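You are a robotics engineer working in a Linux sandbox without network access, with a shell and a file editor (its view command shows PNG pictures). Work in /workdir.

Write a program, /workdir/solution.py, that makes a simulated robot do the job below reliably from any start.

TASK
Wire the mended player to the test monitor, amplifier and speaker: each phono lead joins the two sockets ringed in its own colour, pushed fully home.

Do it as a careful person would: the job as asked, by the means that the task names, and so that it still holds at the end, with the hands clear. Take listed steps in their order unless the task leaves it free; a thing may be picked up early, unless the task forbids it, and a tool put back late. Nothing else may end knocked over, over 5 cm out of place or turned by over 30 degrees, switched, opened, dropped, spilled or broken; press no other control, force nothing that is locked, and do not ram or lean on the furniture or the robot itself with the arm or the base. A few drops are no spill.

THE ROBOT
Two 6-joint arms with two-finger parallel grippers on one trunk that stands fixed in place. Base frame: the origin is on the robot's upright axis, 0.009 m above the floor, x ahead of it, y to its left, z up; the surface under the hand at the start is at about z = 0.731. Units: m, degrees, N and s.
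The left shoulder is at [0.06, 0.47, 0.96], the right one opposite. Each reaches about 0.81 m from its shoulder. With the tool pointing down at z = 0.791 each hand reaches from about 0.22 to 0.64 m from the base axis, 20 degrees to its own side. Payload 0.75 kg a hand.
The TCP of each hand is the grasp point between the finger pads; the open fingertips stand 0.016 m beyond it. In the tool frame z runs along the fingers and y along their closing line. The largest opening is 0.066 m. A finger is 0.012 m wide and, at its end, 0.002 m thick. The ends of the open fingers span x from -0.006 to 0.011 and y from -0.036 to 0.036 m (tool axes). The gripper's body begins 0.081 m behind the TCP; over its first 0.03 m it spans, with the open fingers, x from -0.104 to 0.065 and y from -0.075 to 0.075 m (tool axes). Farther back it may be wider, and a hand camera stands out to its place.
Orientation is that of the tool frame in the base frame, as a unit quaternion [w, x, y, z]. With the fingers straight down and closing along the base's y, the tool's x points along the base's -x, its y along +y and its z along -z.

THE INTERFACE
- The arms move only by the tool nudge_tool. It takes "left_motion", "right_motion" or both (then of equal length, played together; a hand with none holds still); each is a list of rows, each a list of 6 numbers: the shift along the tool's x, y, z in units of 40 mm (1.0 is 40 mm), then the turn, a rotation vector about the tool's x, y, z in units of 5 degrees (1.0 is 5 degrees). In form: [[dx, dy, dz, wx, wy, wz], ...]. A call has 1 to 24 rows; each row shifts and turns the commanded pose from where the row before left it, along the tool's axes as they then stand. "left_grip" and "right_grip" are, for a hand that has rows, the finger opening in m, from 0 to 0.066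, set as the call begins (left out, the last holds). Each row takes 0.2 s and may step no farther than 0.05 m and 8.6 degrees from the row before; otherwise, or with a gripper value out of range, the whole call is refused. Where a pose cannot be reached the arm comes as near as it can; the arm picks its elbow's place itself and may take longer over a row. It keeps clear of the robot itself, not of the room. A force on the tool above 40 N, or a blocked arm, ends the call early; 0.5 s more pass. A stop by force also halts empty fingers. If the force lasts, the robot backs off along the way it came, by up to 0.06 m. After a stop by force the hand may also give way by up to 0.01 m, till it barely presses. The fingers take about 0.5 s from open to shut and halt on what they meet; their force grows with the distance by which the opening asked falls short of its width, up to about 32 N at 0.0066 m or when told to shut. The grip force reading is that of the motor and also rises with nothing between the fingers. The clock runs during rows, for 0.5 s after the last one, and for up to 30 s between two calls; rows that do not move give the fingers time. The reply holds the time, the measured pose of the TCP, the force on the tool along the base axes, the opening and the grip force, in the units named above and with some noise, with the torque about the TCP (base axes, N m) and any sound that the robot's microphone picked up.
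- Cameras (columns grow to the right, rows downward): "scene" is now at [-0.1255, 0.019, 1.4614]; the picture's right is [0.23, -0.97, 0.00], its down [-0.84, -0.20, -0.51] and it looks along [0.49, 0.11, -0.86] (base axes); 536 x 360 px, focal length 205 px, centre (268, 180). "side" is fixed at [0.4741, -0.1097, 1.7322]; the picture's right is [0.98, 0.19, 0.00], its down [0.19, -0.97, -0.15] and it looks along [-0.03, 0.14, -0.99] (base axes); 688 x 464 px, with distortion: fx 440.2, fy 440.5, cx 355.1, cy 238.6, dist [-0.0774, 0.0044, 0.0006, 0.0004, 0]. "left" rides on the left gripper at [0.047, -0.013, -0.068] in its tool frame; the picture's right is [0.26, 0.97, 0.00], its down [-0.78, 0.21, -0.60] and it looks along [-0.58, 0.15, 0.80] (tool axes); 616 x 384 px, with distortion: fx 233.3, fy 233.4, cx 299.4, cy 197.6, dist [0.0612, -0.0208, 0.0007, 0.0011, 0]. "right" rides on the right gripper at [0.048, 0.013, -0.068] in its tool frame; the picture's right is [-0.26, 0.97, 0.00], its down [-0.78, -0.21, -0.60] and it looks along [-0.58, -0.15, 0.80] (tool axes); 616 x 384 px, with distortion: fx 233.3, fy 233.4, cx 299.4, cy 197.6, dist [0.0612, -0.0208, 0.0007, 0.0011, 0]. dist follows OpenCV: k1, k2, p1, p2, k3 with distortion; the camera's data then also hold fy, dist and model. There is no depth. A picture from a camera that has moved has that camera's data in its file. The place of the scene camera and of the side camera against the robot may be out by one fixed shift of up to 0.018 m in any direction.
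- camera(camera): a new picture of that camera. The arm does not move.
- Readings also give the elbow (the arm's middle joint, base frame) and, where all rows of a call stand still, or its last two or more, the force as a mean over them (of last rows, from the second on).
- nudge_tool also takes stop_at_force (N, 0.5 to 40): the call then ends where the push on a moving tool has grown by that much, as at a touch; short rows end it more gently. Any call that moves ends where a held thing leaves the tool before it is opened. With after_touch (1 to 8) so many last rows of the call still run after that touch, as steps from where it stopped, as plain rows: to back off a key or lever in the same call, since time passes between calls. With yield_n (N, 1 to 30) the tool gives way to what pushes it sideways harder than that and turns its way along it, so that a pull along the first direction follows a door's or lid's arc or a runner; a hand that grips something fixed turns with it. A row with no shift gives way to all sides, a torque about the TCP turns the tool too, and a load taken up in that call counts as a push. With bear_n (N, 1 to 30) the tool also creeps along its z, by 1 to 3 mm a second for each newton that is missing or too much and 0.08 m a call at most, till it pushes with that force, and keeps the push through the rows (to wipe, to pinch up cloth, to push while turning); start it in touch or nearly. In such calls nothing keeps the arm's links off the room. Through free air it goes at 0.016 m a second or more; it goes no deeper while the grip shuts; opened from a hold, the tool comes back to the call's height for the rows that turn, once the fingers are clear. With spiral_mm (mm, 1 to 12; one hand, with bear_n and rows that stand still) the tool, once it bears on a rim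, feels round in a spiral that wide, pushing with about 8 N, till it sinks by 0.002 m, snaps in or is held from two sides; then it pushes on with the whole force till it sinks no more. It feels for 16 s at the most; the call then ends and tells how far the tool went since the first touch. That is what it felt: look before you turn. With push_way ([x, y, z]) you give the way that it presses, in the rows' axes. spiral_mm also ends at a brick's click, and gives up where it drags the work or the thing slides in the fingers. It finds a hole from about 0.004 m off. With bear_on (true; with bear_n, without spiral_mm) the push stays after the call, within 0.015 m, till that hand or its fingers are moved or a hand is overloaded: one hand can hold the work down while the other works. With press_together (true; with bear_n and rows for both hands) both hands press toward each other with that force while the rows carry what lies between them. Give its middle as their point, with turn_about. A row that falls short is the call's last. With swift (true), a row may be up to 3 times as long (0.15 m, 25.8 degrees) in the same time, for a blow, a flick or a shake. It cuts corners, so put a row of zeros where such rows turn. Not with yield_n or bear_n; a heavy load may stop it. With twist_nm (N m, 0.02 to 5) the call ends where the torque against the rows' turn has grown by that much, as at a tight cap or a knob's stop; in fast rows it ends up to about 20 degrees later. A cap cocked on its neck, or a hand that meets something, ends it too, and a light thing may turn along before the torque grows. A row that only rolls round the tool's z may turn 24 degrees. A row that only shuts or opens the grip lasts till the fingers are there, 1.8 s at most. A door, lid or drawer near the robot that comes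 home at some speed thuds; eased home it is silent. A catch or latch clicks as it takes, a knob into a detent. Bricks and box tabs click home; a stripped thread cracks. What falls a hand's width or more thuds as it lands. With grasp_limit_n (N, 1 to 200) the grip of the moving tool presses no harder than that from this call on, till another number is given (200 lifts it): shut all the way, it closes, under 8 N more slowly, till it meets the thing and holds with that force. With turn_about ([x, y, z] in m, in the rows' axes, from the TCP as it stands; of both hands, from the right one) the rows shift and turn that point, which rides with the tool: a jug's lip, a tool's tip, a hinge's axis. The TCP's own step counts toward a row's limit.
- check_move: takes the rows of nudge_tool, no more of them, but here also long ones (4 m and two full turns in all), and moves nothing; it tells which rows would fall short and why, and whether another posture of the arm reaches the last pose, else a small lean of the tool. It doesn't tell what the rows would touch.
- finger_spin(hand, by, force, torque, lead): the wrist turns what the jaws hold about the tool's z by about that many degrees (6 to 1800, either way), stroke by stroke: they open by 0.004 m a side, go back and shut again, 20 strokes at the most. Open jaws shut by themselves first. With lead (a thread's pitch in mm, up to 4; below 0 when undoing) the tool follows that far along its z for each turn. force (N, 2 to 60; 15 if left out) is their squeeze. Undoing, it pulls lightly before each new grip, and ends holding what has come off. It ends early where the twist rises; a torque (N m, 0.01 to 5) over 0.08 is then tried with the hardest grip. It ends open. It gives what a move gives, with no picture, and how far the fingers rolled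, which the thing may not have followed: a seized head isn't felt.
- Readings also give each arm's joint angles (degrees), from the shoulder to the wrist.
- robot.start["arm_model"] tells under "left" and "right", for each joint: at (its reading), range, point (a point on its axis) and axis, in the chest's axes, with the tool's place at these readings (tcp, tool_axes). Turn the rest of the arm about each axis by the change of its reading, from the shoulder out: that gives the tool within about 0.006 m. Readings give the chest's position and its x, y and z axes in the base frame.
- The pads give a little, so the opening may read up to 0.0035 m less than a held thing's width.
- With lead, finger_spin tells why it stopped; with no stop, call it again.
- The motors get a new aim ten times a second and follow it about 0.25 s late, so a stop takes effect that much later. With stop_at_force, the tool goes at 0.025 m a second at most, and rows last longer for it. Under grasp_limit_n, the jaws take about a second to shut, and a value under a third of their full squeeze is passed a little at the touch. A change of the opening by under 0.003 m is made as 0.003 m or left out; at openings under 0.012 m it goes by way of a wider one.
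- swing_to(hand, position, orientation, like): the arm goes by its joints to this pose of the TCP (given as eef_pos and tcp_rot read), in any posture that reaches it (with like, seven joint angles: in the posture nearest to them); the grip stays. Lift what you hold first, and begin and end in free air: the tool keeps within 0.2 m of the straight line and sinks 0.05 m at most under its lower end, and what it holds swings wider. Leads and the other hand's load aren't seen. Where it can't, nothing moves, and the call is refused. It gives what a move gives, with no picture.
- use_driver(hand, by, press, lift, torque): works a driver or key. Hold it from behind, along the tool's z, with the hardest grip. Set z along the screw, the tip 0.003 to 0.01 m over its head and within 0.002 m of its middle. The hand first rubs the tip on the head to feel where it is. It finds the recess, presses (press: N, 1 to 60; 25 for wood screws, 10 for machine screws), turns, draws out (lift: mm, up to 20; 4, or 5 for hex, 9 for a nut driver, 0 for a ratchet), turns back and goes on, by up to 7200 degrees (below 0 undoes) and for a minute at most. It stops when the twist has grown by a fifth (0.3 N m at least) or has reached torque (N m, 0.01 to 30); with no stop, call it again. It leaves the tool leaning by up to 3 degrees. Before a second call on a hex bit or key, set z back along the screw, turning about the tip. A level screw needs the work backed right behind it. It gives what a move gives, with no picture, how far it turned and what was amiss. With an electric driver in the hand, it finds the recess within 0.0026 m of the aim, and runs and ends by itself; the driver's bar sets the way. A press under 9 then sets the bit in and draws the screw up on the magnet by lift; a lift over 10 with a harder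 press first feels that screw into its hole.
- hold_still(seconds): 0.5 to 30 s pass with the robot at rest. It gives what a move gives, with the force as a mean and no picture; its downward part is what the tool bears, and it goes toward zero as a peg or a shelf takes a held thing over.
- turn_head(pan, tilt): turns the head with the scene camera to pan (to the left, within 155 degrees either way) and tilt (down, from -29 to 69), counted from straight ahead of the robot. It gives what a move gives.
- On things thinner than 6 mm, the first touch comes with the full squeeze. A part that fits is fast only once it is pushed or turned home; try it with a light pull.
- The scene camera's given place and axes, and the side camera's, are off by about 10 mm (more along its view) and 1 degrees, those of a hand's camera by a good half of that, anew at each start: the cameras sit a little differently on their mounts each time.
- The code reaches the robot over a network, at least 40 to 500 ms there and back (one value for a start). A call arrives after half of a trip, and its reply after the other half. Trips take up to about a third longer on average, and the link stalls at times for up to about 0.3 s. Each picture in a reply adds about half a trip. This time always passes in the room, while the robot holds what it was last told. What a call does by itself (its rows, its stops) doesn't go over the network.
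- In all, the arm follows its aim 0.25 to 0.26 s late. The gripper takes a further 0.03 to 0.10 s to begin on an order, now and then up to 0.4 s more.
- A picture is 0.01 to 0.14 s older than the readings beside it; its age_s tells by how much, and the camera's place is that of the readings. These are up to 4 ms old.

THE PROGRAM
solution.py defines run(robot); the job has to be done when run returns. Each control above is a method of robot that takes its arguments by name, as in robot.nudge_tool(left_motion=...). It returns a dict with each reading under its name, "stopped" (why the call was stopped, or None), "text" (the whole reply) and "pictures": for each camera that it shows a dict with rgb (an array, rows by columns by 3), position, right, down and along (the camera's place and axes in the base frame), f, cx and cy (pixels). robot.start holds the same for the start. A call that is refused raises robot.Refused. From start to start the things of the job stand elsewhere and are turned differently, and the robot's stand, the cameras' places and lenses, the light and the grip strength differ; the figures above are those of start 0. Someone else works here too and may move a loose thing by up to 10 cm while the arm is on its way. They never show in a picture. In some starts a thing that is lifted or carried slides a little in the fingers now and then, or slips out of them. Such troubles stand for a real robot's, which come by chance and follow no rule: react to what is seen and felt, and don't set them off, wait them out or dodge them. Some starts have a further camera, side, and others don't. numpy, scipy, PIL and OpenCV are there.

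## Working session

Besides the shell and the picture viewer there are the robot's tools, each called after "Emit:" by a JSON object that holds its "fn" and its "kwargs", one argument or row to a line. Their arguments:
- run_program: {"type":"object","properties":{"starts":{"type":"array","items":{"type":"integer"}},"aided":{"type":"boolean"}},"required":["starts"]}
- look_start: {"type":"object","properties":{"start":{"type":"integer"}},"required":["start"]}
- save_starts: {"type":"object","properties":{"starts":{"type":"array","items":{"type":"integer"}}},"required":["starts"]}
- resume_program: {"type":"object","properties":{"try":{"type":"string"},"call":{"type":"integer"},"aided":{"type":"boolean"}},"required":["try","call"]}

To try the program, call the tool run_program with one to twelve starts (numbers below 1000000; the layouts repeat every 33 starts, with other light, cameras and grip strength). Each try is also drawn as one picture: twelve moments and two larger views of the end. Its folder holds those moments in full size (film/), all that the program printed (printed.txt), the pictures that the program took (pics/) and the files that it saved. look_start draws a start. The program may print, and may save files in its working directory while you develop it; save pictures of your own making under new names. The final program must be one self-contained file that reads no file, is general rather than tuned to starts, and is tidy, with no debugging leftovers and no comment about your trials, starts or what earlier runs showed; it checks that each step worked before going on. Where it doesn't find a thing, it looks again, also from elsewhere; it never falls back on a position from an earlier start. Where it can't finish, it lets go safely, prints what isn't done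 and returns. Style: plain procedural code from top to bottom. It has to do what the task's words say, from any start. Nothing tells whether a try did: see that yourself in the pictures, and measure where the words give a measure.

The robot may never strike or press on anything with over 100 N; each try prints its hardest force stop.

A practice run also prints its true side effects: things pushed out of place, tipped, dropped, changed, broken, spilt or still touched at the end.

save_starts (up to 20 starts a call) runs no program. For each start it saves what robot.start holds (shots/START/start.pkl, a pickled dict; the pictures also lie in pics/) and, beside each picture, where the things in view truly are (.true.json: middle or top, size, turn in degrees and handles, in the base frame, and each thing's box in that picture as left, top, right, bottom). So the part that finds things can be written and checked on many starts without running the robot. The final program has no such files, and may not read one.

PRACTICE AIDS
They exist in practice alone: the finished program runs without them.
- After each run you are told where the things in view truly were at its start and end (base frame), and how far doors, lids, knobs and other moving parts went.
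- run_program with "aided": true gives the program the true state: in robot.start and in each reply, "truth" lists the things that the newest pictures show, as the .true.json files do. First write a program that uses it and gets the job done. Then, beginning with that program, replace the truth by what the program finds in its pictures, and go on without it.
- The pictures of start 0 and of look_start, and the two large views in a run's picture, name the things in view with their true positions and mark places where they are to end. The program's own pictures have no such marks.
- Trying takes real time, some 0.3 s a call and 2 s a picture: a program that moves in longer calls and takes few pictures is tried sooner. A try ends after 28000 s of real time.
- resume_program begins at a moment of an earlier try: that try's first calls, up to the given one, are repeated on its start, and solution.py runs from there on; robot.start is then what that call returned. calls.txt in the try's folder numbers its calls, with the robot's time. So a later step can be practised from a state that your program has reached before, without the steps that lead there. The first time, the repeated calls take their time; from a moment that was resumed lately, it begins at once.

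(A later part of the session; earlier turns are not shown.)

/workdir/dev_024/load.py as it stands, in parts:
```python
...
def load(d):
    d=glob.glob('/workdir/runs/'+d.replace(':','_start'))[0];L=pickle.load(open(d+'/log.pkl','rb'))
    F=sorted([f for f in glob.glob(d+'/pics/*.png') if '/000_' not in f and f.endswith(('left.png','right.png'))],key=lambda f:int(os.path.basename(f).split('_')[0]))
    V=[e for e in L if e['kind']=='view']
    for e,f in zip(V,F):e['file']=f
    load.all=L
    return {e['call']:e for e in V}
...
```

Emit:
{"fn": "run_program", "kwargs": {
  "starts": [3003,3006,3009,3012,3014,3015,3018,3021,3024,3027,3030,3033],
  "aided": false
}}

```text
start 3003: the program ran to its end; ended at 1536 s after 816 calls; force stops 0; side effects: none; picture: runs/035_start3003/film.png
truly, at the start (base frame, m): yellow phono lead middle [0.365, 0.254, 0.733]; yellow phono plug middle [0.289, 0.137, 0.736], turned -25.0 degrees; yellow phono plug middle [0.329, 0.12, 0.736], turned -28.0 degrees; white phono lead middle [0.468, 0.198, 0.733]; white phono plug middle [0.454, 0.067, 0.736], turned 170.0 degrees; white phono plug middle [0.497, 0.058, 0.736], turned -13.0 degrees; red phono lead middle [0.392, -0.228, 0.733]; red phono plug middle [0.431, -0.095, 0.736], turned -27.0 degrees; red phono plug middle [0.471, -0.113, 0.736], turned 159.0 degrees; blue phono lead middle [0.297, -0.151, 0.733]; blue phono plug middle [0.334, -0.017, 0.736], turned 156.0 degrees; blue phono plug middle [0.374, -0.035, 0.736], turned 156.0 degrees; mended player middle [0.62, 0.09, 0.765], turned -90.0 degrees; test monitor middle [0.606, 0.33, 0.827], turned -86.0 degrees; test amplifier middle [0.622, -0.165, 0.774], turned -90.0 degrees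; test speaker middle [0.606, -0.384, 0.832], turned -102.0 degrees
truly, at the end (base frame, m): yellow phono lead middle [0.42, 0.269, 0.747]; yellow phono plug middle [0.508, 0.288, 0.766], turned 94.0 degrees; yellow phono plug middle [0.517, 0.164, 0.766], turned 80.0 degrees; white phono lead middle [0.388, -0.029, 0.747]; white phono plug middle [0.517, -0.096, 0.766], turned 43.0 degrees; white phono plug middle [0.517, 0.074, 0.766], turned -91.0 degrees; red phono lead middle [0.388, -0.077, 0.745]; red phono plug middle [0.518, 0.014, 0.766], turned -91.0 degrees; red phono plug middle [0.518, -0.156, 0.766], turned -110.0 degrees; blue phono lead middle [0.387, -0.29, 0.747]; blue phono plug middle [0.508, -0.351, 0.766], turned 78.0 degrees; blue phono plug middle [0.518, -0.237, 0.766], turned -95.0 degrees; test speaker middle [0.607, -0.384, 0.832], turned -103.0 degrees; test monitor middle [0.606, 0.33, 0.827], turned -86.0 degrees

start 3006: the program ran to its end; ended at 1360 s after 778 calls; force stops 0; side effects: none; picture: runs/035_start3006/film.png
truly, at the start (base frame, m): yellow phono lead middle [0.338, 0.253, 0.74]; yellow phono plug middle [0.264, 0.133, 0.742], turned 157.0 degrees; yellow phono plug middle [0.305, 0.119, 0.742], turned 153.0 degrees; white phono lead middle [0.362, 0.229, 0.739]; white phono plug middle [0.378, 0.089, 0.742], turned -165.0 degrees; white phono plug middle [0.42, 0.104, 0.742], turned -165.0 degrees; red phono lead middle [0.382, -0.202, 0.738]; red phono plug middle [0.364, -0.064, 0.742], turned -1.0 degrees; red phono plug middle [0.408, -0.065, 0.742], turned -180.0 degrees; blue phono lead middle [0.359, -0.288, 0.739]; blue phono plug middle [0.287, -0.166, 0.742],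 turned -157.0 degrees; blue phono plug middle [0.328, -0.156, 0.742], turned -174.0 degrees; test amplifier middle [0.587, -0.132, 0.779], turned -85.0 degrees; test speaker middle [0.574, -0.339, 0.837], turned -93.0 degrees; test monitor middle [0.544, 0.352, 0.832], turned -85.0 degrees; mended player middle [0.567, 0.123, 0.77], turned -85.0 degrees
truly, at the end (base frame, m): yellow phono lead middle [0.396, 0.194, 0.762]; yellow phono plug middle [0.458, 0.189, 0.771], turned -78.0 degrees; white phono lead middle [0.417, 0.095, 0.764]; white phono plug middle [0.477, -0.069, 0.772], turned -88.0 degrees; white phono plug middle [0.465, 0.1, 0.771], turned 93.0 degrees; red phono lead middle [0.347, -0.059, 0.75]; red phono plug middle [0.47, 0.039, 0.771], turned -88.0 degrees; red phono plug middle [0.482, -0.13, 0.771], turned -99.0 degrees; blue phono lead middle [0.39, -0.315, 0.753]; blue phono plug middle [0.472, -0.321, 0.772], turned 72.0 degrees; blue phono plug middle [0.489, -0.21, 0.771], turned 110.0 degrees; test monitor middle [0.544, 0.352, 0.832], turned -85.0 degrees; test speaker middle [0.575, -0.338, 0.837], turned -94.0 degrees; blue cloth middle [0.453, 0.735, 0.756], its own corners [[0.587, 0.697, 0.736], [0.536, 0.768, 0.736], [0.385, 0.792, 0.736], [0.329, 0.644, 0.758]], 28% lying open; test amplifier middle [0.588, -0.132, 0.779], turned -85.0 degrees; mended player middle [0.569, 0.123, 0.77], turned -85.0 degrees

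start 3009: the program ran to its end; ended at 93 s after 40 calls; force stops 1, the hardest at 41 N; side effects: tv monitor is still touched; picture: runs/035_start3009/film.png
truly, at the start (base frame, m): yellow phono lead middle [0.188, 0.137, 0.734]; yellow phono plug middle [0.278, 0.03, 0.738], turned 48.0 degrees; yellow phono plug middle [0.307, 0.063, 0.738], turned 45.0 degrees; white phono lead middle [0.456, 0.101, 0.734]; white phono plug middle [0.464, -0.038, 0.738], turned -166.0 degrees; white phono plug middle [0.507, -0.028, 0.738], turned -167.0 degrees; red phono lead middle [0.64, -0.234, 0.734]; red phono plug middle [0.543, -0.135, 0.738], turned 33.0 degrees; red phono plug middle [0.578, -0.109, 0.738], turned -141.0 degrees; blue phono lead middle [0.432, -0.229, 0.734]; blue phono plug middle [0.331, -0.133, 0.738], turned -142.0 degrees; blue phono plug middle [0.366, -0.106, 0.738], turned -142.0 degrees; test monitor middle [0.394, 0.343, 0.828], turned -46.0 degrees; mended player middle [0.568, 0.173, 0.766], turned -50.0 degrees; test amplifier middle [0.733, -0.022, 0.775], turned -50.0 degrees
truly, at the end (base frame, m): yellow phono lead middle [0.188, 0.137, 0.734]; yellow phono plug middle [0.278, 0.03, 0.738], turned 48.0 degrees; yellow phono plug middle [0.307, 0.063, 0.738], turned 45.0 degrees; white phono lead middle [0.456, 0.101, 0.734]; white phono plug middle [0.464, -0.038, 0.738], turned -166.0 degrees; white phono plug middle [0.507, -0.028, 0.738], turned -167.0 degrees; red phono lead middle [0.64, -0.234, 0.734]; red phono plug middle [0.543, -0.135, 0.738], turned 33.0 degrees; red phono plug middle [0.578, -0.109, 0.738], turned -141.0 degrees; blue phono lead middle [0.432, -0.229, 0.734]; blue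 phono plug middle [0.331, -0.133, 0.738], turned -142.0 degrees; blue phono plug middle [0.366, -0.106, 0.738], turned -142.0 degrees; test monitor middle [0.393, 0.343, 0.828], turned -46.0 degrees; mended player middle [0.568, 0.173, 0.766], turned -50.0 degrees; blue cloth middle [0.117, 0.603, 0.751], its own corners [[0.248, 0.65, 0.732], [0.165, 0.678, 0.732], [0.029, 0.609, 0.732], [0.072, 0.453, 0.749]], 28% lying open
The sockets of the four devices could not be found.
Not done: no plug is home in the monitor's yellow socket.
Not done: no plug is home in the player's yellow socket.
Not done: no plug is home in the player's white socket.
Not done: no plug is home in the player's red socket.
Not done: no plug is home in the amplifier's white socket.
Not done: no plug is home in the amplifier's red socket.
Not done: no plug is home in the amplifier's blue socket.
Not done: no plug is home in the speaker's blue socket.

start 3012: the program ran to its end; ended at 1201 s after 727 calls; force stops 0; side effects: none; picture: runs/035_start3012/film.png
truly, at the start (base frame, m): yellow phono lead middle [0.291, 0.018, 0.749]; yellow phono plug middle [0.374, -0.089, 0.75], turned 43.0 degrees; yellow phono plug middle [0.406, -0.059, 0.75], turned 43.0 degrees; white phono lead middle [0.285, 0.122, 0.747]; white phono plug middle [0.308, -0.015, 0.75], turned -159.0 degrees; white phono plug middle [0.35, -0.001, 0.75], turned 19.0 degrees; red phono lead middle [0.427, -0.343, 0.747]; red phono plug middle [0.378, -0.213, 0.75], turned 9.0 degrees; red phono plug middle [0.421, -0.204, 0.75], turned -165.0 degrees; blue phono lead middle [0.288, -0.275, 0.747]; blue phono plug middle [0.204, -0.164, 0.75], turned -152.0 degrees; blue phono plug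 middle [0.244, -0.143, 0.75], turned -152.0 degrees; test monitor middle [0.498, 0.269, 0.841], turned -79.0 degrees; mended player middle [0.545, 0.025, 0.779], turned -84.0 degrees; test amplifier middle [0.571, -0.228, 0.788], turned -84.0 degrees; test speaker middle [0.581, -0.421, 0.846], turned -83.0 degrees
truly, at the end (base frame, m): yellow phono lead middle [0.293, 0.116, 0.761]; yellow phono plug middle [0.434, 0.091, 0.78], turned -76.0 degrees; yellow phono plug middle [0.406, 0.214, 0.78], turned 98.0 degrees; white phono lead middle [0.322, -0.091, 0.76]; white phono plug middle [0.461, -0.169, 0.781], turned 107.0 degrees; white phono plug middle [0.444, 0.001, 0.78], turned -81.0 degrees; red phono lead middle [0.344, -0.164, 0.758]; red phono plug middle [0.467, -0.228, 0.78], turned 99.0 degrees; red phono plug middle [0.45, -0.059, 0.78], turned 103.0 degrees; blue phono lead middle [0.382, -0.35, 0.775]; blue phono plug middle [0.475, -0.308, 0.78], turned -85.0 degrees; blue phono plug middle [0.478, -0.422, 0.78], turned -83.0 degrees; test monitor middle [0.498, 0.269, 0.841], turned -79.0 degrees; test speaker middle [0.582, -0.42, 0.846], turned -84.0 degrees; blue cloth middle [0.418, 0.635, 0.765], its own corners [[0.552, 0.6, 0.745], [0.499, 0.67, 0.745], [0.348, 0.691, 0.745], [0.296, 0.541, 0.766]], 28% lying open; test amplifier middle [0.573, -0.228, 0.788], turned -84.0 degrees

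start 3014: the program ran to its end; ended at 1881 s after 1085 calls; force stops 0; side effects: none; picture: runs/035_start3014/film.png
truly, at the start (base frame, m): yellow phono lead middle [0.45, 0.023, 0.746]; yellow phono plug middle [0.385, -0.1, 0.749], turned -20.0 degrees; yellow phono plug middle [0.427, -0.114, 0.749], turned -20.0 degrees; white phono lead middle [0.366, 0.199, 0.746]; white phono plug middle [0.354, 0.06, 0.749], turned -175.0 degrees; white phono plug middle [0.398, 0.063, 0.749], turned 0.0 degrees; red phono lead middle [0.35, -0.346, 0.746]; red phono plug middle [0.375, -0.209, 0.749], turned -22.0 degrees; red phono plug middle [0.416, -0.224, 0.749], turned 167.0 degrees; blue phono lead middle [0.39, -0.268, 0.75]; blue phono plug middle [0.291, -0.173, 0.749], turned -143.0 degrees; blue phono plug middle [0.327, -0.147, 0.749], turned -145.0 degrees; mended player middle [0.549, -0.002, 0.778], turned -85.0 degrees; test monitor middle [0.526, 0.227, 0.84], turned -85.0 degrees; test speaker middle [0.583, -0.445, 0.845], turned -85.0 degrees; test amplifier middle [0.57, -0.256, 0.787], turned -85.0 degrees
truly, at the end (base frame, m): yellow phono lead middle [0.351, 0.114, 0.771]; yellow phono plug middle [0.437, 0.079, 0.778], turned 94.0 degrees; yellow phono plug middle [0.429, 0.184, 0.779], turned 96.0 degrees; white phono lead middle [0.343, -0.116, 0.763]; white phono plug middle [0.461, -0.194, 0.779], turned -86.0 degrees; white phono plug middle [0.441, -0.011, 0.779], turned 89.0 degrees; red phono lead middle [0.329, -0.181, 0.758]; red phono plug middle [0.444, -0.071, 0.779], turned 101.0 degrees; red phono plug middle [0.466, -0.254, 0.779], turned 100.0 degrees; blue phono lead middle [0.409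, -0.41, 0.764]; blue phono plug middle [0.479, -0.444, 0.779], turned -68.0 degrees; blue phono plug middle [0.472, -0.334, 0.779], turned 96.0 degrees; test speaker middle [0.583, -0.445, 0.845], turned -85.0 degrees; test monitor middle [0.527, 0.227, 0.84], turned -85.0 degrees; blue cloth middle [0.435, 0.61, 0.764], its own corners [[0.568, 0.572, 0.744], [0.517, 0.644, 0.744], [0.366, 0.668, 0.744], [0.311, 0.519, 0.765]], 28% lying open; test amplifier middle [0.571, -0.256, 0.787], turned -85.0 degrees

start 3015: the program ran to its end; ended at 1467 s after 840 calls; force stops 0; side effects: none; picture: runs/035_start3015/film.png
truly, at the start (base frame, m): yellow phono lead middle [0.411, 0.028, 0.744]; yellow phono plug middle [0.316, -0.074, 0.748], turned -34.0 degrees; yellow phono plug middle [0.353, -0.099, 0.748], turned -37.0 degrees; white phono lead middle [0.406, 0.192, 0.744]; white phono plug middle [0.369, 0.072, 0.748], turned 151.0 degrees; white phono plug middle [0.407, 0.05, 0.748], turned -30.0 degrees; red phono lead middle [0.411, -0.229, 0.744]; red phono plug middle [0.408, -0.089, 0.748], turned -9.0 degrees; red phono plug middle [0.452, -0.097, 0.748], turned -16.0 degrees; blue phono lead middle [0.385, -0.358, 0.745]; blue phono plug middle [0.353, -0.224, 0.748], turned -175.0 degrees; blue phono plug middle [0.398, -0.217, 0.748], turned 0.0 degrees; test speaker middle [0.571, -0.451, 0.843], turned -94.0 degrees; mended player middle [0.578, 0.005, 0.776], turned -89.0 degrees; test amplifier middle [0.582, -0.25, 0.785], turned -89.0 degrees; test monitor middle [0.551, 0.242, 0.838], turned -90.0 degrees
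truly, at the end (base frame, m): yellow phono lead middle [0.435, 0.145, 0.773]; yellow phono plug middle [0.45, 0.206, 0.778], turned 94.0 degrees; yellow phono plug middle [0.474, 0.079, 0.777], turned -88.0 degrees; white phono lead middle [0.431, -0.043, 0.759]; white phono plug middle [0.475, -0.011, 0.778], turned -107.0 degrees; white phono plug middle [0.478, -0.181, 0.778], turned 90.0 degrees; red phono lead middle [0.378, -0.179, 0.755]; red phono plug middle [0.479, -0.241, 0.777], turned 104.0 degrees; red phono plug middle [0.476, -0.072, 0.777], turned -95.0 degrees; blue phono lead middle [0.385, -0.425, 0.757]; blue phono plug middle [0.477, -0.434, 0.777], turned 89.0 degrees; blue phono plug middle [0.48, -0.322, 0.777], turned 105.0 degrees; test speaker middle [0.579, -0.452, 0.843], turned -94.0 degrees; test monitor middle [0.551, 0.242, 0.838], turned -90.0 degrees; blue cloth middle [0.503, 0.623, 0.763], its own corners [[0.634, 0.577, 0.742], [0.587, 0.651, 0.742], [0.438, 0.685, 0.742], [0.373, 0.54, 0.764]], 28% lying open; test amplifier middle [0.584, -0.249, 0.785], turned -89.0 degrees

start 3018: the program ran to its end; ended at 1140 s after 689 calls; force stops 0; side effects: none; picture: runs/035_start3018/film.png
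truly, at the start (base frame, m): yellow phono lead middle [0.327, 0.141, 0.743]; yellow phono plug middle [0.369, 0.012, 0.746], turned 19.0 degrees; yellow phono plug middle [0.41, 0.028, 0.746], turned -116.0 degrees; white phono lead middle [0.247, 0.208, 0.743]; white phono plug middle [0.301, 0.079, 0.746], turned -147.0 degrees; white phono plug middle [0.339, 0.102, 0.746], turned 26.0 degrees; red phono lead middle [0.413, -0.206, 0.744]; red phono plug middle [0.397, -0.067, 0.746], turned 11.0 degrees; red phono plug middle [0.443, -0.079, 0.747], turned 21.0 degrees; blue phono lead middle [0.337, -0.201, 0.743]; blue phono plug middle [0.253, -0.09, 0.746], turned -151.0 degrees; blue phono plug middle [0.291, -0.069, 0.746], turned -152.0 degrees; test monitor middle [0.528, 0.338, 0.836], turned -87.0 degrees; mended player middle [0.544, 0.109, 0.774], turned -87.0 degrees; test amplifier middle [0.558, -0.146, 0.783], turned -87.0 degrees; test speaker middle [0.567, -0.336, 0.841], turned -87.0 degrees
truly, at the end (base frame, m): yellow phono lead middle [0.312, 0.22, 0.754]; yellow phono plug middle [0.43, 0.297, 0.776], turned 91.0 degrees; yellow phono plug middle [0.437, 0.18, 0.776], turned -75.0 degrees; white phono lead middle [0.315, 0.007, 0.76]; white phono plug middle [0.45, -0.082, 0.776], turned 93.0 degrees; white phono plug middle [0.442, 0.09, 0.776], turned -82.0 degrees; red phono lead middle [0.328, -0.083, 0.762]; red phono plug middle [0.445, 0.029, 0.776], turned -85.0 degrees; red phono plug middle [0.453, -0.142, 0.776], turned -85.0 degrees; blue phono lead middle [0.36, -0.308, 0.757]; blue phono plug middle [0.464, -0.33, 0.776], turned 93.0 degrees; blue phono plug middle [0.458, -0.222, 0.776], turned 99.0 degrees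; test monitor middle [0.529, 0.338, 0.836], turned -86.0 degrees; test speaker middle [0.567, -0.335, 0.841], turned -87.0 degrees; test amplifier middle [0.559, -0.146, 0.783], turned -87.0 degrees; blue cloth middle [0.447, 0.724, 0.761], its own corners [[0.579, 0.682, 0.741], [0.53, 0.755, 0.741], [0.38, 0.783, 0.741], [0.32, 0.636, 0.762]], 28% lying open

start 3021: the program ran to its end; ended at 1201 s after 686 calls; force stops 0; side effects: none; picture: runs/035_start3021/film.png
truly, at the start (base frame, m): yellow phono lead middle [0.348, 0.177, 0.746]; yellow phono plug middle [0.282, 0.054, 0.748], turned -20.0 degrees; yellow phono plug middle [0.321, 0.04, 0.748], turned -2.0 degrees; white phono lead middle [0.379, 0.1, 0.745]; white phono plug middle [0.406, -0.037, 0.748], turned -159.0 degrees; white phono plug middle [0.447, -0.021, 0.748], turned -159.0 degrees; red phono lead middle [0.44, -0.274, 0.745]; red phono plug middle [0.413, -0.138, 0.748], turned 0.0 degrees; red phono plug middle [0.457, -0.136, 0.748], turned -174.0 degrees; blue phono lead middle [0.23, -0.243, 0.745]; blue phono plug middle [0.253, -0.105, 0.748], turned 162.0 degrees; blue phono plug middle [0.295, -0.119, 0.748], turned 162.0 degrees; mended player middle [0.591, 0.095, 0.777], turned -84.0 degrees; test monitor middle [0.562, 0.323, 0.839], turned -84.0 degrees; test amplifier middle [0.618, -0.159, 0.786], turned -84.0 degrees; test speaker middle [0.637, -0.348, 0.844], turned -84.0 degrees
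truly, at the end (base frame, m): yellow phono lead middle [0.373, 0.253, 0.763]; yellow phono plug middle [0.466, 0.277, 0.778], turned 97.0 degrees; yellow phono plug middle [0.48, 0.159, 0.778], turned 88.0 degrees; white phono lead middle [0.369, -0.026, 0.758]; white phono plug middle [0.507, -0.099, 0.779], turned 110.0 degrees; white phono plug middle [0.49, 0.069, 0.778], turned 88.0 degrees; red phono lead middle [0.375, -0.087, 0.759]; red phono plug middle [0.496, 0.009, 0.778], turned -86.0 degrees; red phono plug middle [0.513, -0.158, 0.778], turned -90.0 degrees; blue phono lead middle [0.408, -0.326, 0.758]; blue phono plug middle [0.533, -0.347, 0.778], turned -32.0 degrees; blue phono plug middle [0.521, -0.239, 0.778], turned 125.0 degrees; test monitor middle [0.562, 0.323, 0.839], turned -84.0 degrees; test speaker middle [0.637, -0.347, 0.844], turned -84.0 degrees; blue cloth middle [0.461, 0.703, 0.763], its own corners [[0.595, 0.669, 0.743], [0.543, 0.739, 0.743], [0.391, 0.759, 0.743], [0.34, 0.609, 0.764]], 28% lying open

start 3024: the program ran to its end; ended at 2160 s after 1268 calls; force stops 1, the hardest at 40 N; side effects: none; picture: runs/035_start3024/film.png
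truly, at the start (base frame, m): yellow phono lead middle [0.213, 0.086, 0.743]; yellow phono plug middle [0.254, -0.047, 0.747], turned 25.0 degrees; yellow phono plug middle [0.293, -0.028, 0.747], turned 22.0 degrees; white phono lead middle [0.386, 0.167, 0.743]; white phono plug middle [0.364, 0.039, 0.747], turned 164.0 degrees; white phono plug middle [0.406, 0.026, 0.747], turned -19.0 degrees; red phono lead middle [0.414, -0.234, 0.743]; red phono plug middle [0.337, -0.118, 0.747], turned 24.0 degrees; red phono plug middle [0.377, -0.1, 0.747], turned -152.0 degrees; blue phono lead middle [0.223, -0.31, 0.743]; blue phono plug middle [0.254, -0.174, 0.747], turned 159.0 degrees; blue phono plug middle [0.294, -0.19, 0.747], turned 159.0 degrees; test monitor middle [0.532, 0.267, 0.837], turned -92.0 degrees; mended player middle [0.541, 0.034, 0.775], turned -94.0 degrees; test amplifier middle [0.525, -0.221, 0.785], turned -94.0 degrees; test speaker middle [0.487, -0.43, 0.842], turned -107.0 degrees
truly, at the end (base frame, m): yellow phono lead middle [0.336, 0.103, 0.77]; yellow phono plug middle [0.425, 0.208, 0.776], turned 90.0 degrees; yellow phono plug middle [0.442, 0.109, 0.776], turned 80.0 degrees; white phono lead middle [0.348, -0.047, 0.763]; white phono plug middle [0.436, 0.019, 0.777], turned 87.0 degrees; white phono plug middle [0.411, -0.133, 0.777], turned 82.0 degrees; red phono lead middle [0.372, -0.107, 0.76]; red phono plug middle [0.401, -0.191, 0.776], turned 80.0 degrees; red phono plug middle [0.433, -0.04, 0.777], turned 83.0 degrees; blue phono lead middle [0.277, -0.341, 0.753]; blue phono plug middle [0.392, -0.389, 0.776], turned 80.0 degrees; blue phono plug middle [0.387, -0.27, 0.776], turned 94.0 degrees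; test speaker middle [0.488, -0.43, 0.842], turned -107.0 degrees; test monitor middle [0.522, 0.258, 0.837], turned -81.0 degrees; test amplifier middle [0.503, -0.219, 0.784], turned -100.0 degrees; blue cloth middle [0.516, 0.656, 0.762], its own corners [[0.642, 0.599, 0.741], [0.602, 0.677, 0.741], [0.456, 0.723, 0.741], [0.38, 0.584, 0.763]], 28% lying open

start 3027: the program ran to its end; ended at 1231 s after 800 calls; force stops 0; side effects: none; picture: runs/035_start3027/film.png
truly, at the start (base frame, m): yellow phono lead middle [0.401, 0.057, 0.734]; yellow phono plug middle [0.374, -0.08, 0.737], turned -4.0 degrees; yellow phono plug middle [0.417, -0.082, 0.737], turned -6.0 degrees; white phono lead middle [0.45, 0.216, 0.734]; white phono plug middle [0.401, 0.083, 0.738], turned 147.0 degrees; white phono plug middle [0.463, 0.077, 0.737], turned 176.0 degrees; red phono lead middle [0.293, -0.187, 0.737]; red phono plug middle [0.294, -0.051, 0.737], turned -11.0 degrees; red phono plug middle [0.338, -0.058, 0.737], turned -101.0 degrees; blue phono lead middle [0.358, -0.275, 0.734]; blue phono plug middle [0.272, -0.164, 0.737], turned -153.0 degrees; blue phono plug middle [0.311, -0.143, 0.737], turned -149.0 degrees; test monitor middle [0.566, 0.265, 0.828], turned -85.0 degrees; mended player middle [0.591, 0.027, 0.766], turned -89.0 degrees; test amplifier middle [0.596, -0.228, 0.775], turned -89.0 degrees
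truly, at the end (base frame, m): yellow phono lead middle [0.379, 0.159, 0.755]; yellow phono plug middle [0.487, 0.1, 0.767], turned 94.0 degrees; yellow phono plug middle [0.468, 0.22, 0.767], turned 101.0 degrees; white phono lead middle [0.401, -0.026, 0.753]; white phono plug middle [0.491, -0.159, 0.767], turned 88.0 degrees; white phono plug middle [0.488, 0.011, 0.768], turned -89.0 degrees; red phono lead middle [0.416, -0.199, 0.747]; red phono plug middle [0.489, -0.05, 0.767], turned 100.0 degrees; red phono plug middle [0.492, -0.218, 0.767], turned -90.0 degrees; blue phono lead middle [0.406, -0.341, 0.748]; blue phono plug middle [0.495, -0.409, 0.767], turned -99.0 degrees; blue phono plug middle [0.493, -0.298, 0.767], turned 92.0 degrees; test speaker middle [0.599, -0.418, 0.833], turned -89.0 degrees; test monitor middle [0.566, 0.265, 0.828], turned -85.0 degrees; blue cloth middle [0.517, 0.645, 0.752], its own corners [[0.648, 0.599, 0.732], [0.601, 0.673, 0.732], [0.452, 0.707, 0.732], [0.387, 0.563, 0.753]], 28% lying open; test amplifier middle [0.597, -0.227, 0.775], turned -89.0 degrees

start 3030: the program ran to its end; ended at 1351 s after 864 calls; force stops 0; side effects: none; picture: runs/035_start3030/film.png
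truly, at the start (base frame, m): yellow phono lead middle [0.241, 0.288, 0.753]; yellow phono plug middle [0.291, 0.157, 0.756], turned 28.0 degrees; yellow phono plug middle [0.328, 0.179, 0.756], turned 59.0 degrees; white phono lead middle [0.35, 0.163, 0.752]; white phono plug middle [0.423, 0.044, 0.756], turned -137.0 degrees; white phono plug middle [0.456, 0.073, 0.756], turned 34.0 degrees; red phono lead middle [0.368, -0.124, 0.753]; red phono plug middle [0.301, -0.004, 0.756], turned -150.0 degrees; red phono plug middle [0.342, 0.012, 0.756], turned -154.0 degrees; blue phono lead middle [0.469, -0.265, 0.752]; blue phono plug middle [0.404, -0.142, 0.756], turned -160.0 degrees; blue phono plug middle [0.446, -0.128, 0.756], turned -160.0 degrees; test amplifier middle [0.631, -0.129, 0.793], turned -83.0 degrees; mended player middle [0.601, 0.124, 0.784], turned -83.0 degrees; test monitor middle [0.57, 0.352, 0.846], turned -83.0 degrees; test speaker middle [0.652, -0.318, 0.851], turned -83.0 degrees
truly, at the end (base frame, m): yellow phono lead middle [0.357, 0.24, 0.765]; yellow phono plug middle [0.474, 0.305, 0.785], turned -79.0 degrees; yellow phono plug middle [0.489, 0.192, 0.785], turned -42.0 degrees; white phono lead middle [0.415, 0.004, 0.772]; white phono plug middle [0.5, 0.102, 0.786], turned 92.0 degrees; white phono plug middle [0.519, -0.073, 0.786], turned 94.0 degrees; red phono lead middle [0.448, -0.104, 0.765]; red phono plug middle [0.526, -0.132, 0.786], turned 99.0 degrees; red phono plug middle [0.507, 0.043, 0.786], turned 93.0 degrees; blue phono lead middle [0.432, -0.233, 0.77]; blue phono plug middle [0.549, -0.319, 0.786], turned 95.0 degrees; blue phono plug middle [0.536, -0.212, 0.786], turned 102.0 degrees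; test monitor middle [0.57, 0.352, 0.846], turned -83.0 degrees; test speaker middle [0.653, -0.318, 0.851], turned -84.0 degrees; blue cloth middle [0.465, 0.731, 0.771], its own corners [[0.599, 0.698, 0.75], [0.546, 0.768, 0.75], [0.394, 0.786, 0.75], [0.344, 0.636, 0.772]], 28% lying open

start 3033: the program ran to its end; ended at 1422 s after 723 calls; force stops 0; side effects: none; picture: runs/035_start3033/film.png
truly, at the start (base frame, m): yellow phono lead middle [0.309, 0.166, 0.746]; yellow phono plug middle [0.338, 0.03, 0.75], turned 20.0 degrees; yellow phono plug middle [0.379, 0.045, 0.75], turned 17.0 degrees; white phono lead middle [0.419, 0.038, 0.746]; white phono plug middle [0.451, -0.097, 0.75], turned -156.0 degrees; white phono plug middle [0.492, -0.081, 0.75], turned 19.0 degrees; red phono lead middle [0.411, -0.352, 0.747]; red phono plug middle [0.417, -0.216, 0.75], turned -6.0 degrees; red phono plug middle [0.462, -0.22, 0.75], turned -14.0 degrees; blue phono lead middle [0.346, -0.328, 0.748]; blue phono plug middle [0.3, -0.195, 0.75], turned 14.0 degrees; blue phono plug middle [0.34, -0.191, 0.75], turned 6.0 degrees; test monitor middle [0.594, 0.216, 0.84], turned -84.0 degrees; mended player middle [0.613, -0.023, 0.778], turned -88.0 degrees; test amplifier middle [0.624, -0.278, 0.787], turned -88.0 degrees; test speaker middle [0.63, -0.468, 0.845], turned -88.0 degrees
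truly, at the end (base frame, m): yellow phono lead middle [0.377, 0.107, 0.759]; yellow phono plug middle [0.497, 0.17, 0.779], turned -52.0 degrees; yellow phono plug middle [0.507, 0.048, 0.779], turned -83.0 degrees; white phono lead middle [0.421, -0.12, 0.764]; white phono plug middle [0.517, -0.211, 0.78], turned 96.0 degrees; white phono plug middle [0.511, -0.042, 0.78], turned 88.0 degrees; red phono lead middle [0.426, -0.251, 0.757]; red phono plug middle [0.513, -0.103, 0.779], turned 130.0 degrees; red phono plug middle [0.52, -0.273, 0.779], turned -117.0 degrees; blue phono lead middle [0.428, -0.35, 0.768]; blue phono plug middle [0.523, -0.352, 0.78], turned -87.0 degrees; blue phono plug middle [0.526, -0.461, 0.779], turned -91.0 degrees; blue cloth middle [0.524, 0.593, 0.765], its own corners [[0.655, 0.55, 0.744], [0.607, 0.623, 0.744], [0.457, 0.653, 0.744], [0.396, 0.507, 0.766]], 28% lying open; test speaker middle [0.63, -0.468, 0.845], turned -88.0 degrees; test monitor middle [0.594, 0.216, 0.84], turned -84.0 degrees; test amplifier middle [0.625, -0.278, 0.787], turned -88.0 degrees
```

View /workdir/runs/035_start3009/film.png

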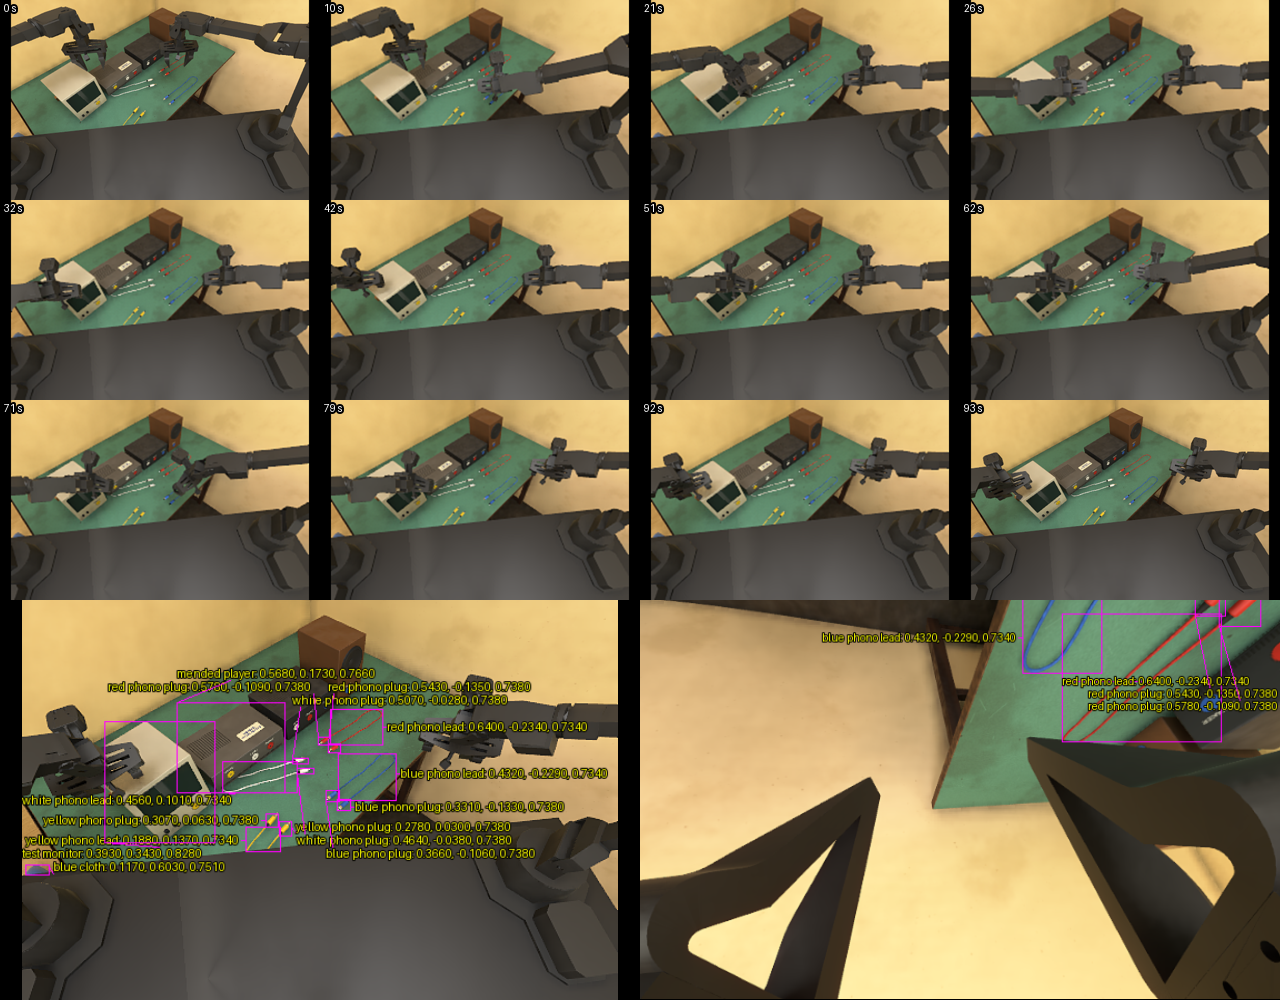

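```bash
cd /workdir; ls shots | tr '\n' ' '; ls runs | tr '\n' ' '; ls runs/035_start3009/pics
```

```text
0 1 10 11 12 13 14 15 16 17 18 19 2 20 21 22 23 24 25 26 27 28 29 3 30 31 32 4 5 6 7 8 9 003_start0 004_start0 004_start10 004_start19 004_start29 005_start0 005_start10 005_start19 006_start10 007_start0 007_start10 007_start19 008_start0 009_start0 009_start10 009_start19 010_start0 010_start1 010_start19 010_start9 011_start1 011_start2 011_start3 011_start4 011_start5 011_start6 011_start7 011_start9 012_start11 012_start21 012_start31 012_start4 012_start6 012_start7 013_start10 013_start11 013_start13 013_start14 013_start16 013_start21 013_start29 013_start31 013_start4 013_start6 013_start7 013_start8 014_start11 014_start12 014_start14 014_start15 014_start16 014_start17 014_start18 014_start20 014_start21 014_start22 014_start23 014_start24 015_start17 016_start13 016_start17 016_start18 016_start20 016_start25 016_start26 016_start27 016_start28 016_start29 016_start30 016_start32 016_start7 017_start13 017_start17 017_start26 017_start29 017_start35 017_start37 017_start39 017_start41 017_start44 017_start54 017_start64 017_start7 018_start54 019_start66 019_start67 019_start69 019_start71 019_start75 019_start76 019_start78 019_start80 019_start81 019_start82 019_start85 019_start88 020_start68 020_start70 020_start72 020_start73 020_start74 020_start77 020_start79 020_start87 020_start89 020_start90 020_start92 020_start97 021_start1000 021_start1003 021_start1006 021_start1009 021_start1012 021_start1015 021_start1018 021_start1021 021_start1024 021_start1027 021_start1030 021_start1034 022_start1003 022_start1034 022_start11 022_start13 022_start79 022_start92 023_start1003 023_start112 023_start13 023_start145 023_start178 023_start211 023_start46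 023_start79 024_start1003 024_start1021 024_start1034 024_start110 024_start112 024_start113 024_start120 024_start125 024_start128 024_start143 024_start79 024_start92 025_start2015 025_start2018 025_start2021 025_start2024 025_start2026 025_start2027 025_start2030 025_start2033 025_start2036 025_start2039 025_start2042 025_start2044 026_start2027 027_start2027 028_start2027 029_start2027 030_start2027 031_start2027 032_start2027 033_start2027 034_start2027 035_start3003 035_start3006 035_start3009 035_start3012 035_start3014 035_start3015 035_start3018 035_start3021 035_start3024 035_start3027 035_start3030 035_start3033 000_left.json
000_left.png
000_right.json
000_right.png
000_scene.json
000_scene.png
000_side.json
000_side.png
002_right.json
002_right.png
006_right.json
006_right.png
009_right.json
009_right.png
011_left.json
011_left.png
016_left.json
016_left.png
019_left.json
019_left.png
022_left.json
022_left.png
027_left.json
027_left.png
030_left.json
030_left.png
033_right.json
033_right.png
036_right.json
036_right.png
038_right.json
038_right.png
041_right.json
041_right.png
043_right.json
043_right.png
046_right.json
046_right.png
048_left.json
048_left.png
051_left.json
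051_left.png
054_left.json
054_left.png
```

```bash
cd /workdir
ls shots/6 shots/6/pics; python3 - <<'E'
import json,glob
for s in (6,):
    seen={}
    for f in glob.glob(f'shots/{s}/pics/*.true.json'):
        d=json.load(open(f))
        it=d if isinstance(d,list) else d.get('things',d)
        for t in it: seen[(t['name'],tuple(t.get('middle',t.get('top'))))]=t.get('turn',t.get('turned'))
    for k,v in sorted(seen.items()):print(k,v)
E
cat dev/layouts.py | head -40; cat runs/035_start3009/calls.txt | head -5 | cut -c1-300; ls runs/035_start3009
```

```text
shots/6:
pics
start.pkl

shots/6/pics:
000_left.json
000_left.png
000_left.true.json
000_right.json
000_right.png
000_right.true.json
000_scene.json
000_scene.png
000_scene.true.json
000_side.json
000_side.png
000_side.true.json
# layout(i) -> sets BENCH from the truth and gives the plugs
import json
def layout(i):
    T={}
    for c in ['scene','side','left','right']:
        try:d=json.load(open(f'/workdir/shots/{i}/pics/000_{c}.true.json'))
        except: continue
        for t in d['things']: T[(t['name'],tuple(t['centre']))]=t
    D=np.full((4,3),np.nan)
    for t in T.values():
        for k,n in enumerate(DEVICE_NAMES):
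            if n in t['name']:
                yaw=np.radians(t['yaw']+90);D[k]=[*(np.array(t['centre'])-[.086,.09,.09,.0895][k]*direction(yaw))[:2],yaw];table=t['centre'][2]-t['size'][2]/2
    k=[k for k in (1,2,0,3) if np.isfinite(D[k,0])]
    if not k:return None
    k=k[0]
    for j in range(4):
        if np.isnan(D[j,0]):D[j]=D[k]+(DEVICE_PLACE[j]-DEVICE_PLACE[k])*np.array([-np.sin(D[k,2]),np.cos(D[k,2]),0])
    BENCH.update(devices=D,table=table,height=table+.037,filled=set())
    for h in HANDS:ARM[h].update(pin=FINGERTIP,errors=np.zeros(12))
    P=[]
    for t in T.values():
        if 'plug' in t['name']:
            col=t['name'].split()[0];a=direction(np.radians(t['yaw']+90))
            if (a[1]>0)==(col in('yellow','white')):a=-a
            P.append(dict(crowded=0,colour=col,axis=a,centre=np.r_[t['centre'][:2],table+.0062]-.005*a))
    return P
1 4.1 s nudge_tool
2 4.5 s camera
3 10.2 s nudge_tool
4 11.5 s nudge_tool
5 11.8 s camera
calls.txt
film
film.png
pics
printed.txt
solution.pyTraceback (most recent call last):
  File "<stdin>", line 7, in <module>
TypeError: 'NoneType' object is not iterable
```

```bash
cd /workdir && for r in 035_start3009 012_start6 017_start39 020_start72 035_start3003; do echo $r; python3 - <<E
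import json,os
for c in ('scene','side','left','right'):
    f='runs/$r/pics/000_%s.json'%c
    if os.path.exists(f):
        d=json.load(open(f));print(' ',c,{k:d[k] for k in d if k in('position','along')})
E
done
```

```text
035_start3009
  scene {'position': [-0.119, -0.0107, 1.4659], 'along': [0.5462, -0.0667, -0.835]}
  side {'position': [0.6444, -0.0819, 1.7617], 'along': [-0.2549, 0.0862, -0.9631]}
  left {'position': [0.3248, 0.1793, 1.0755], 'along': [0.5634, 0.1609, -0.8104]}
  right {'position': [0.3404, -0.1437, 1.0358], 'along': [0.564, -0.1667, -0.8088]}
012_start6
  scene {'position': [-0.1186, 0.0086, 1.4661], 'along': [0.5493, 0.054, -0.8339]}
  side {'position': [0.1642, -0.0786, 1.7402], 'along': [0.2378, -0.0047, -0.9713]}
  left {'position': [0.2397, 0.036, 1.123], 'along': [0.5681, 0.168, -0.8056]}
  right {'position': [0.3653, -0.3505, 1.1178], 'along': [0.561, -0.1569, -0.8128]}
017_start39
  scene {'position': [-0.1274, -0.0361, 1.4648], 'along': [0.4908, -0.2224, -0.8424]}
  side {'position': [0.4673, -0.416, 1.7423], 'along': [-0.098, 0.2905, -0.9519]}
  left {'position': [0.3062, 0.0015, 1.0525], 'along': [0.5645, 0.166, -0.8086]}
  right {'position': [0.3346, -0.3754, 1.1394], 'along': [0.5608, -0.1579, -0.8127]}
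020_start72
  scene {'position': [-0.1204, 0.0001, 1.464], 'along': [0.5312, 0.0011, -0.8472]}
  side {'position': [0.3133, -0.2407, 2.0997], 'along': [0.0242, 0.1084, -0.9938]}
  left {'position': [0.2961, 0.0746, 1.0407], 'along': [0.5666, 0.165, -0.8073]}
  right {'position': [0.3574, -0.3431, 1.0773], 'along': [0.5629, -0.159, -0.8112]}
035_start3003
  scene {'position': [-0.1098, 0.0009, 1.4756], 'along': [0.6331, 0.0058, -0.774]}
  side {'position': [0.4961, 0.0011, 1.7302], 'along': [-0.1533, -0.0209, -0.988]}
  left {'position': [0.2831, 0.1172, 1.0715], 'along': [0.5664, 0.165, -0.8075]}
  right {'position': [0.2911, -0.089, 1.1079], 'along': [0.5658, -0.1655, -0.8078]}
```

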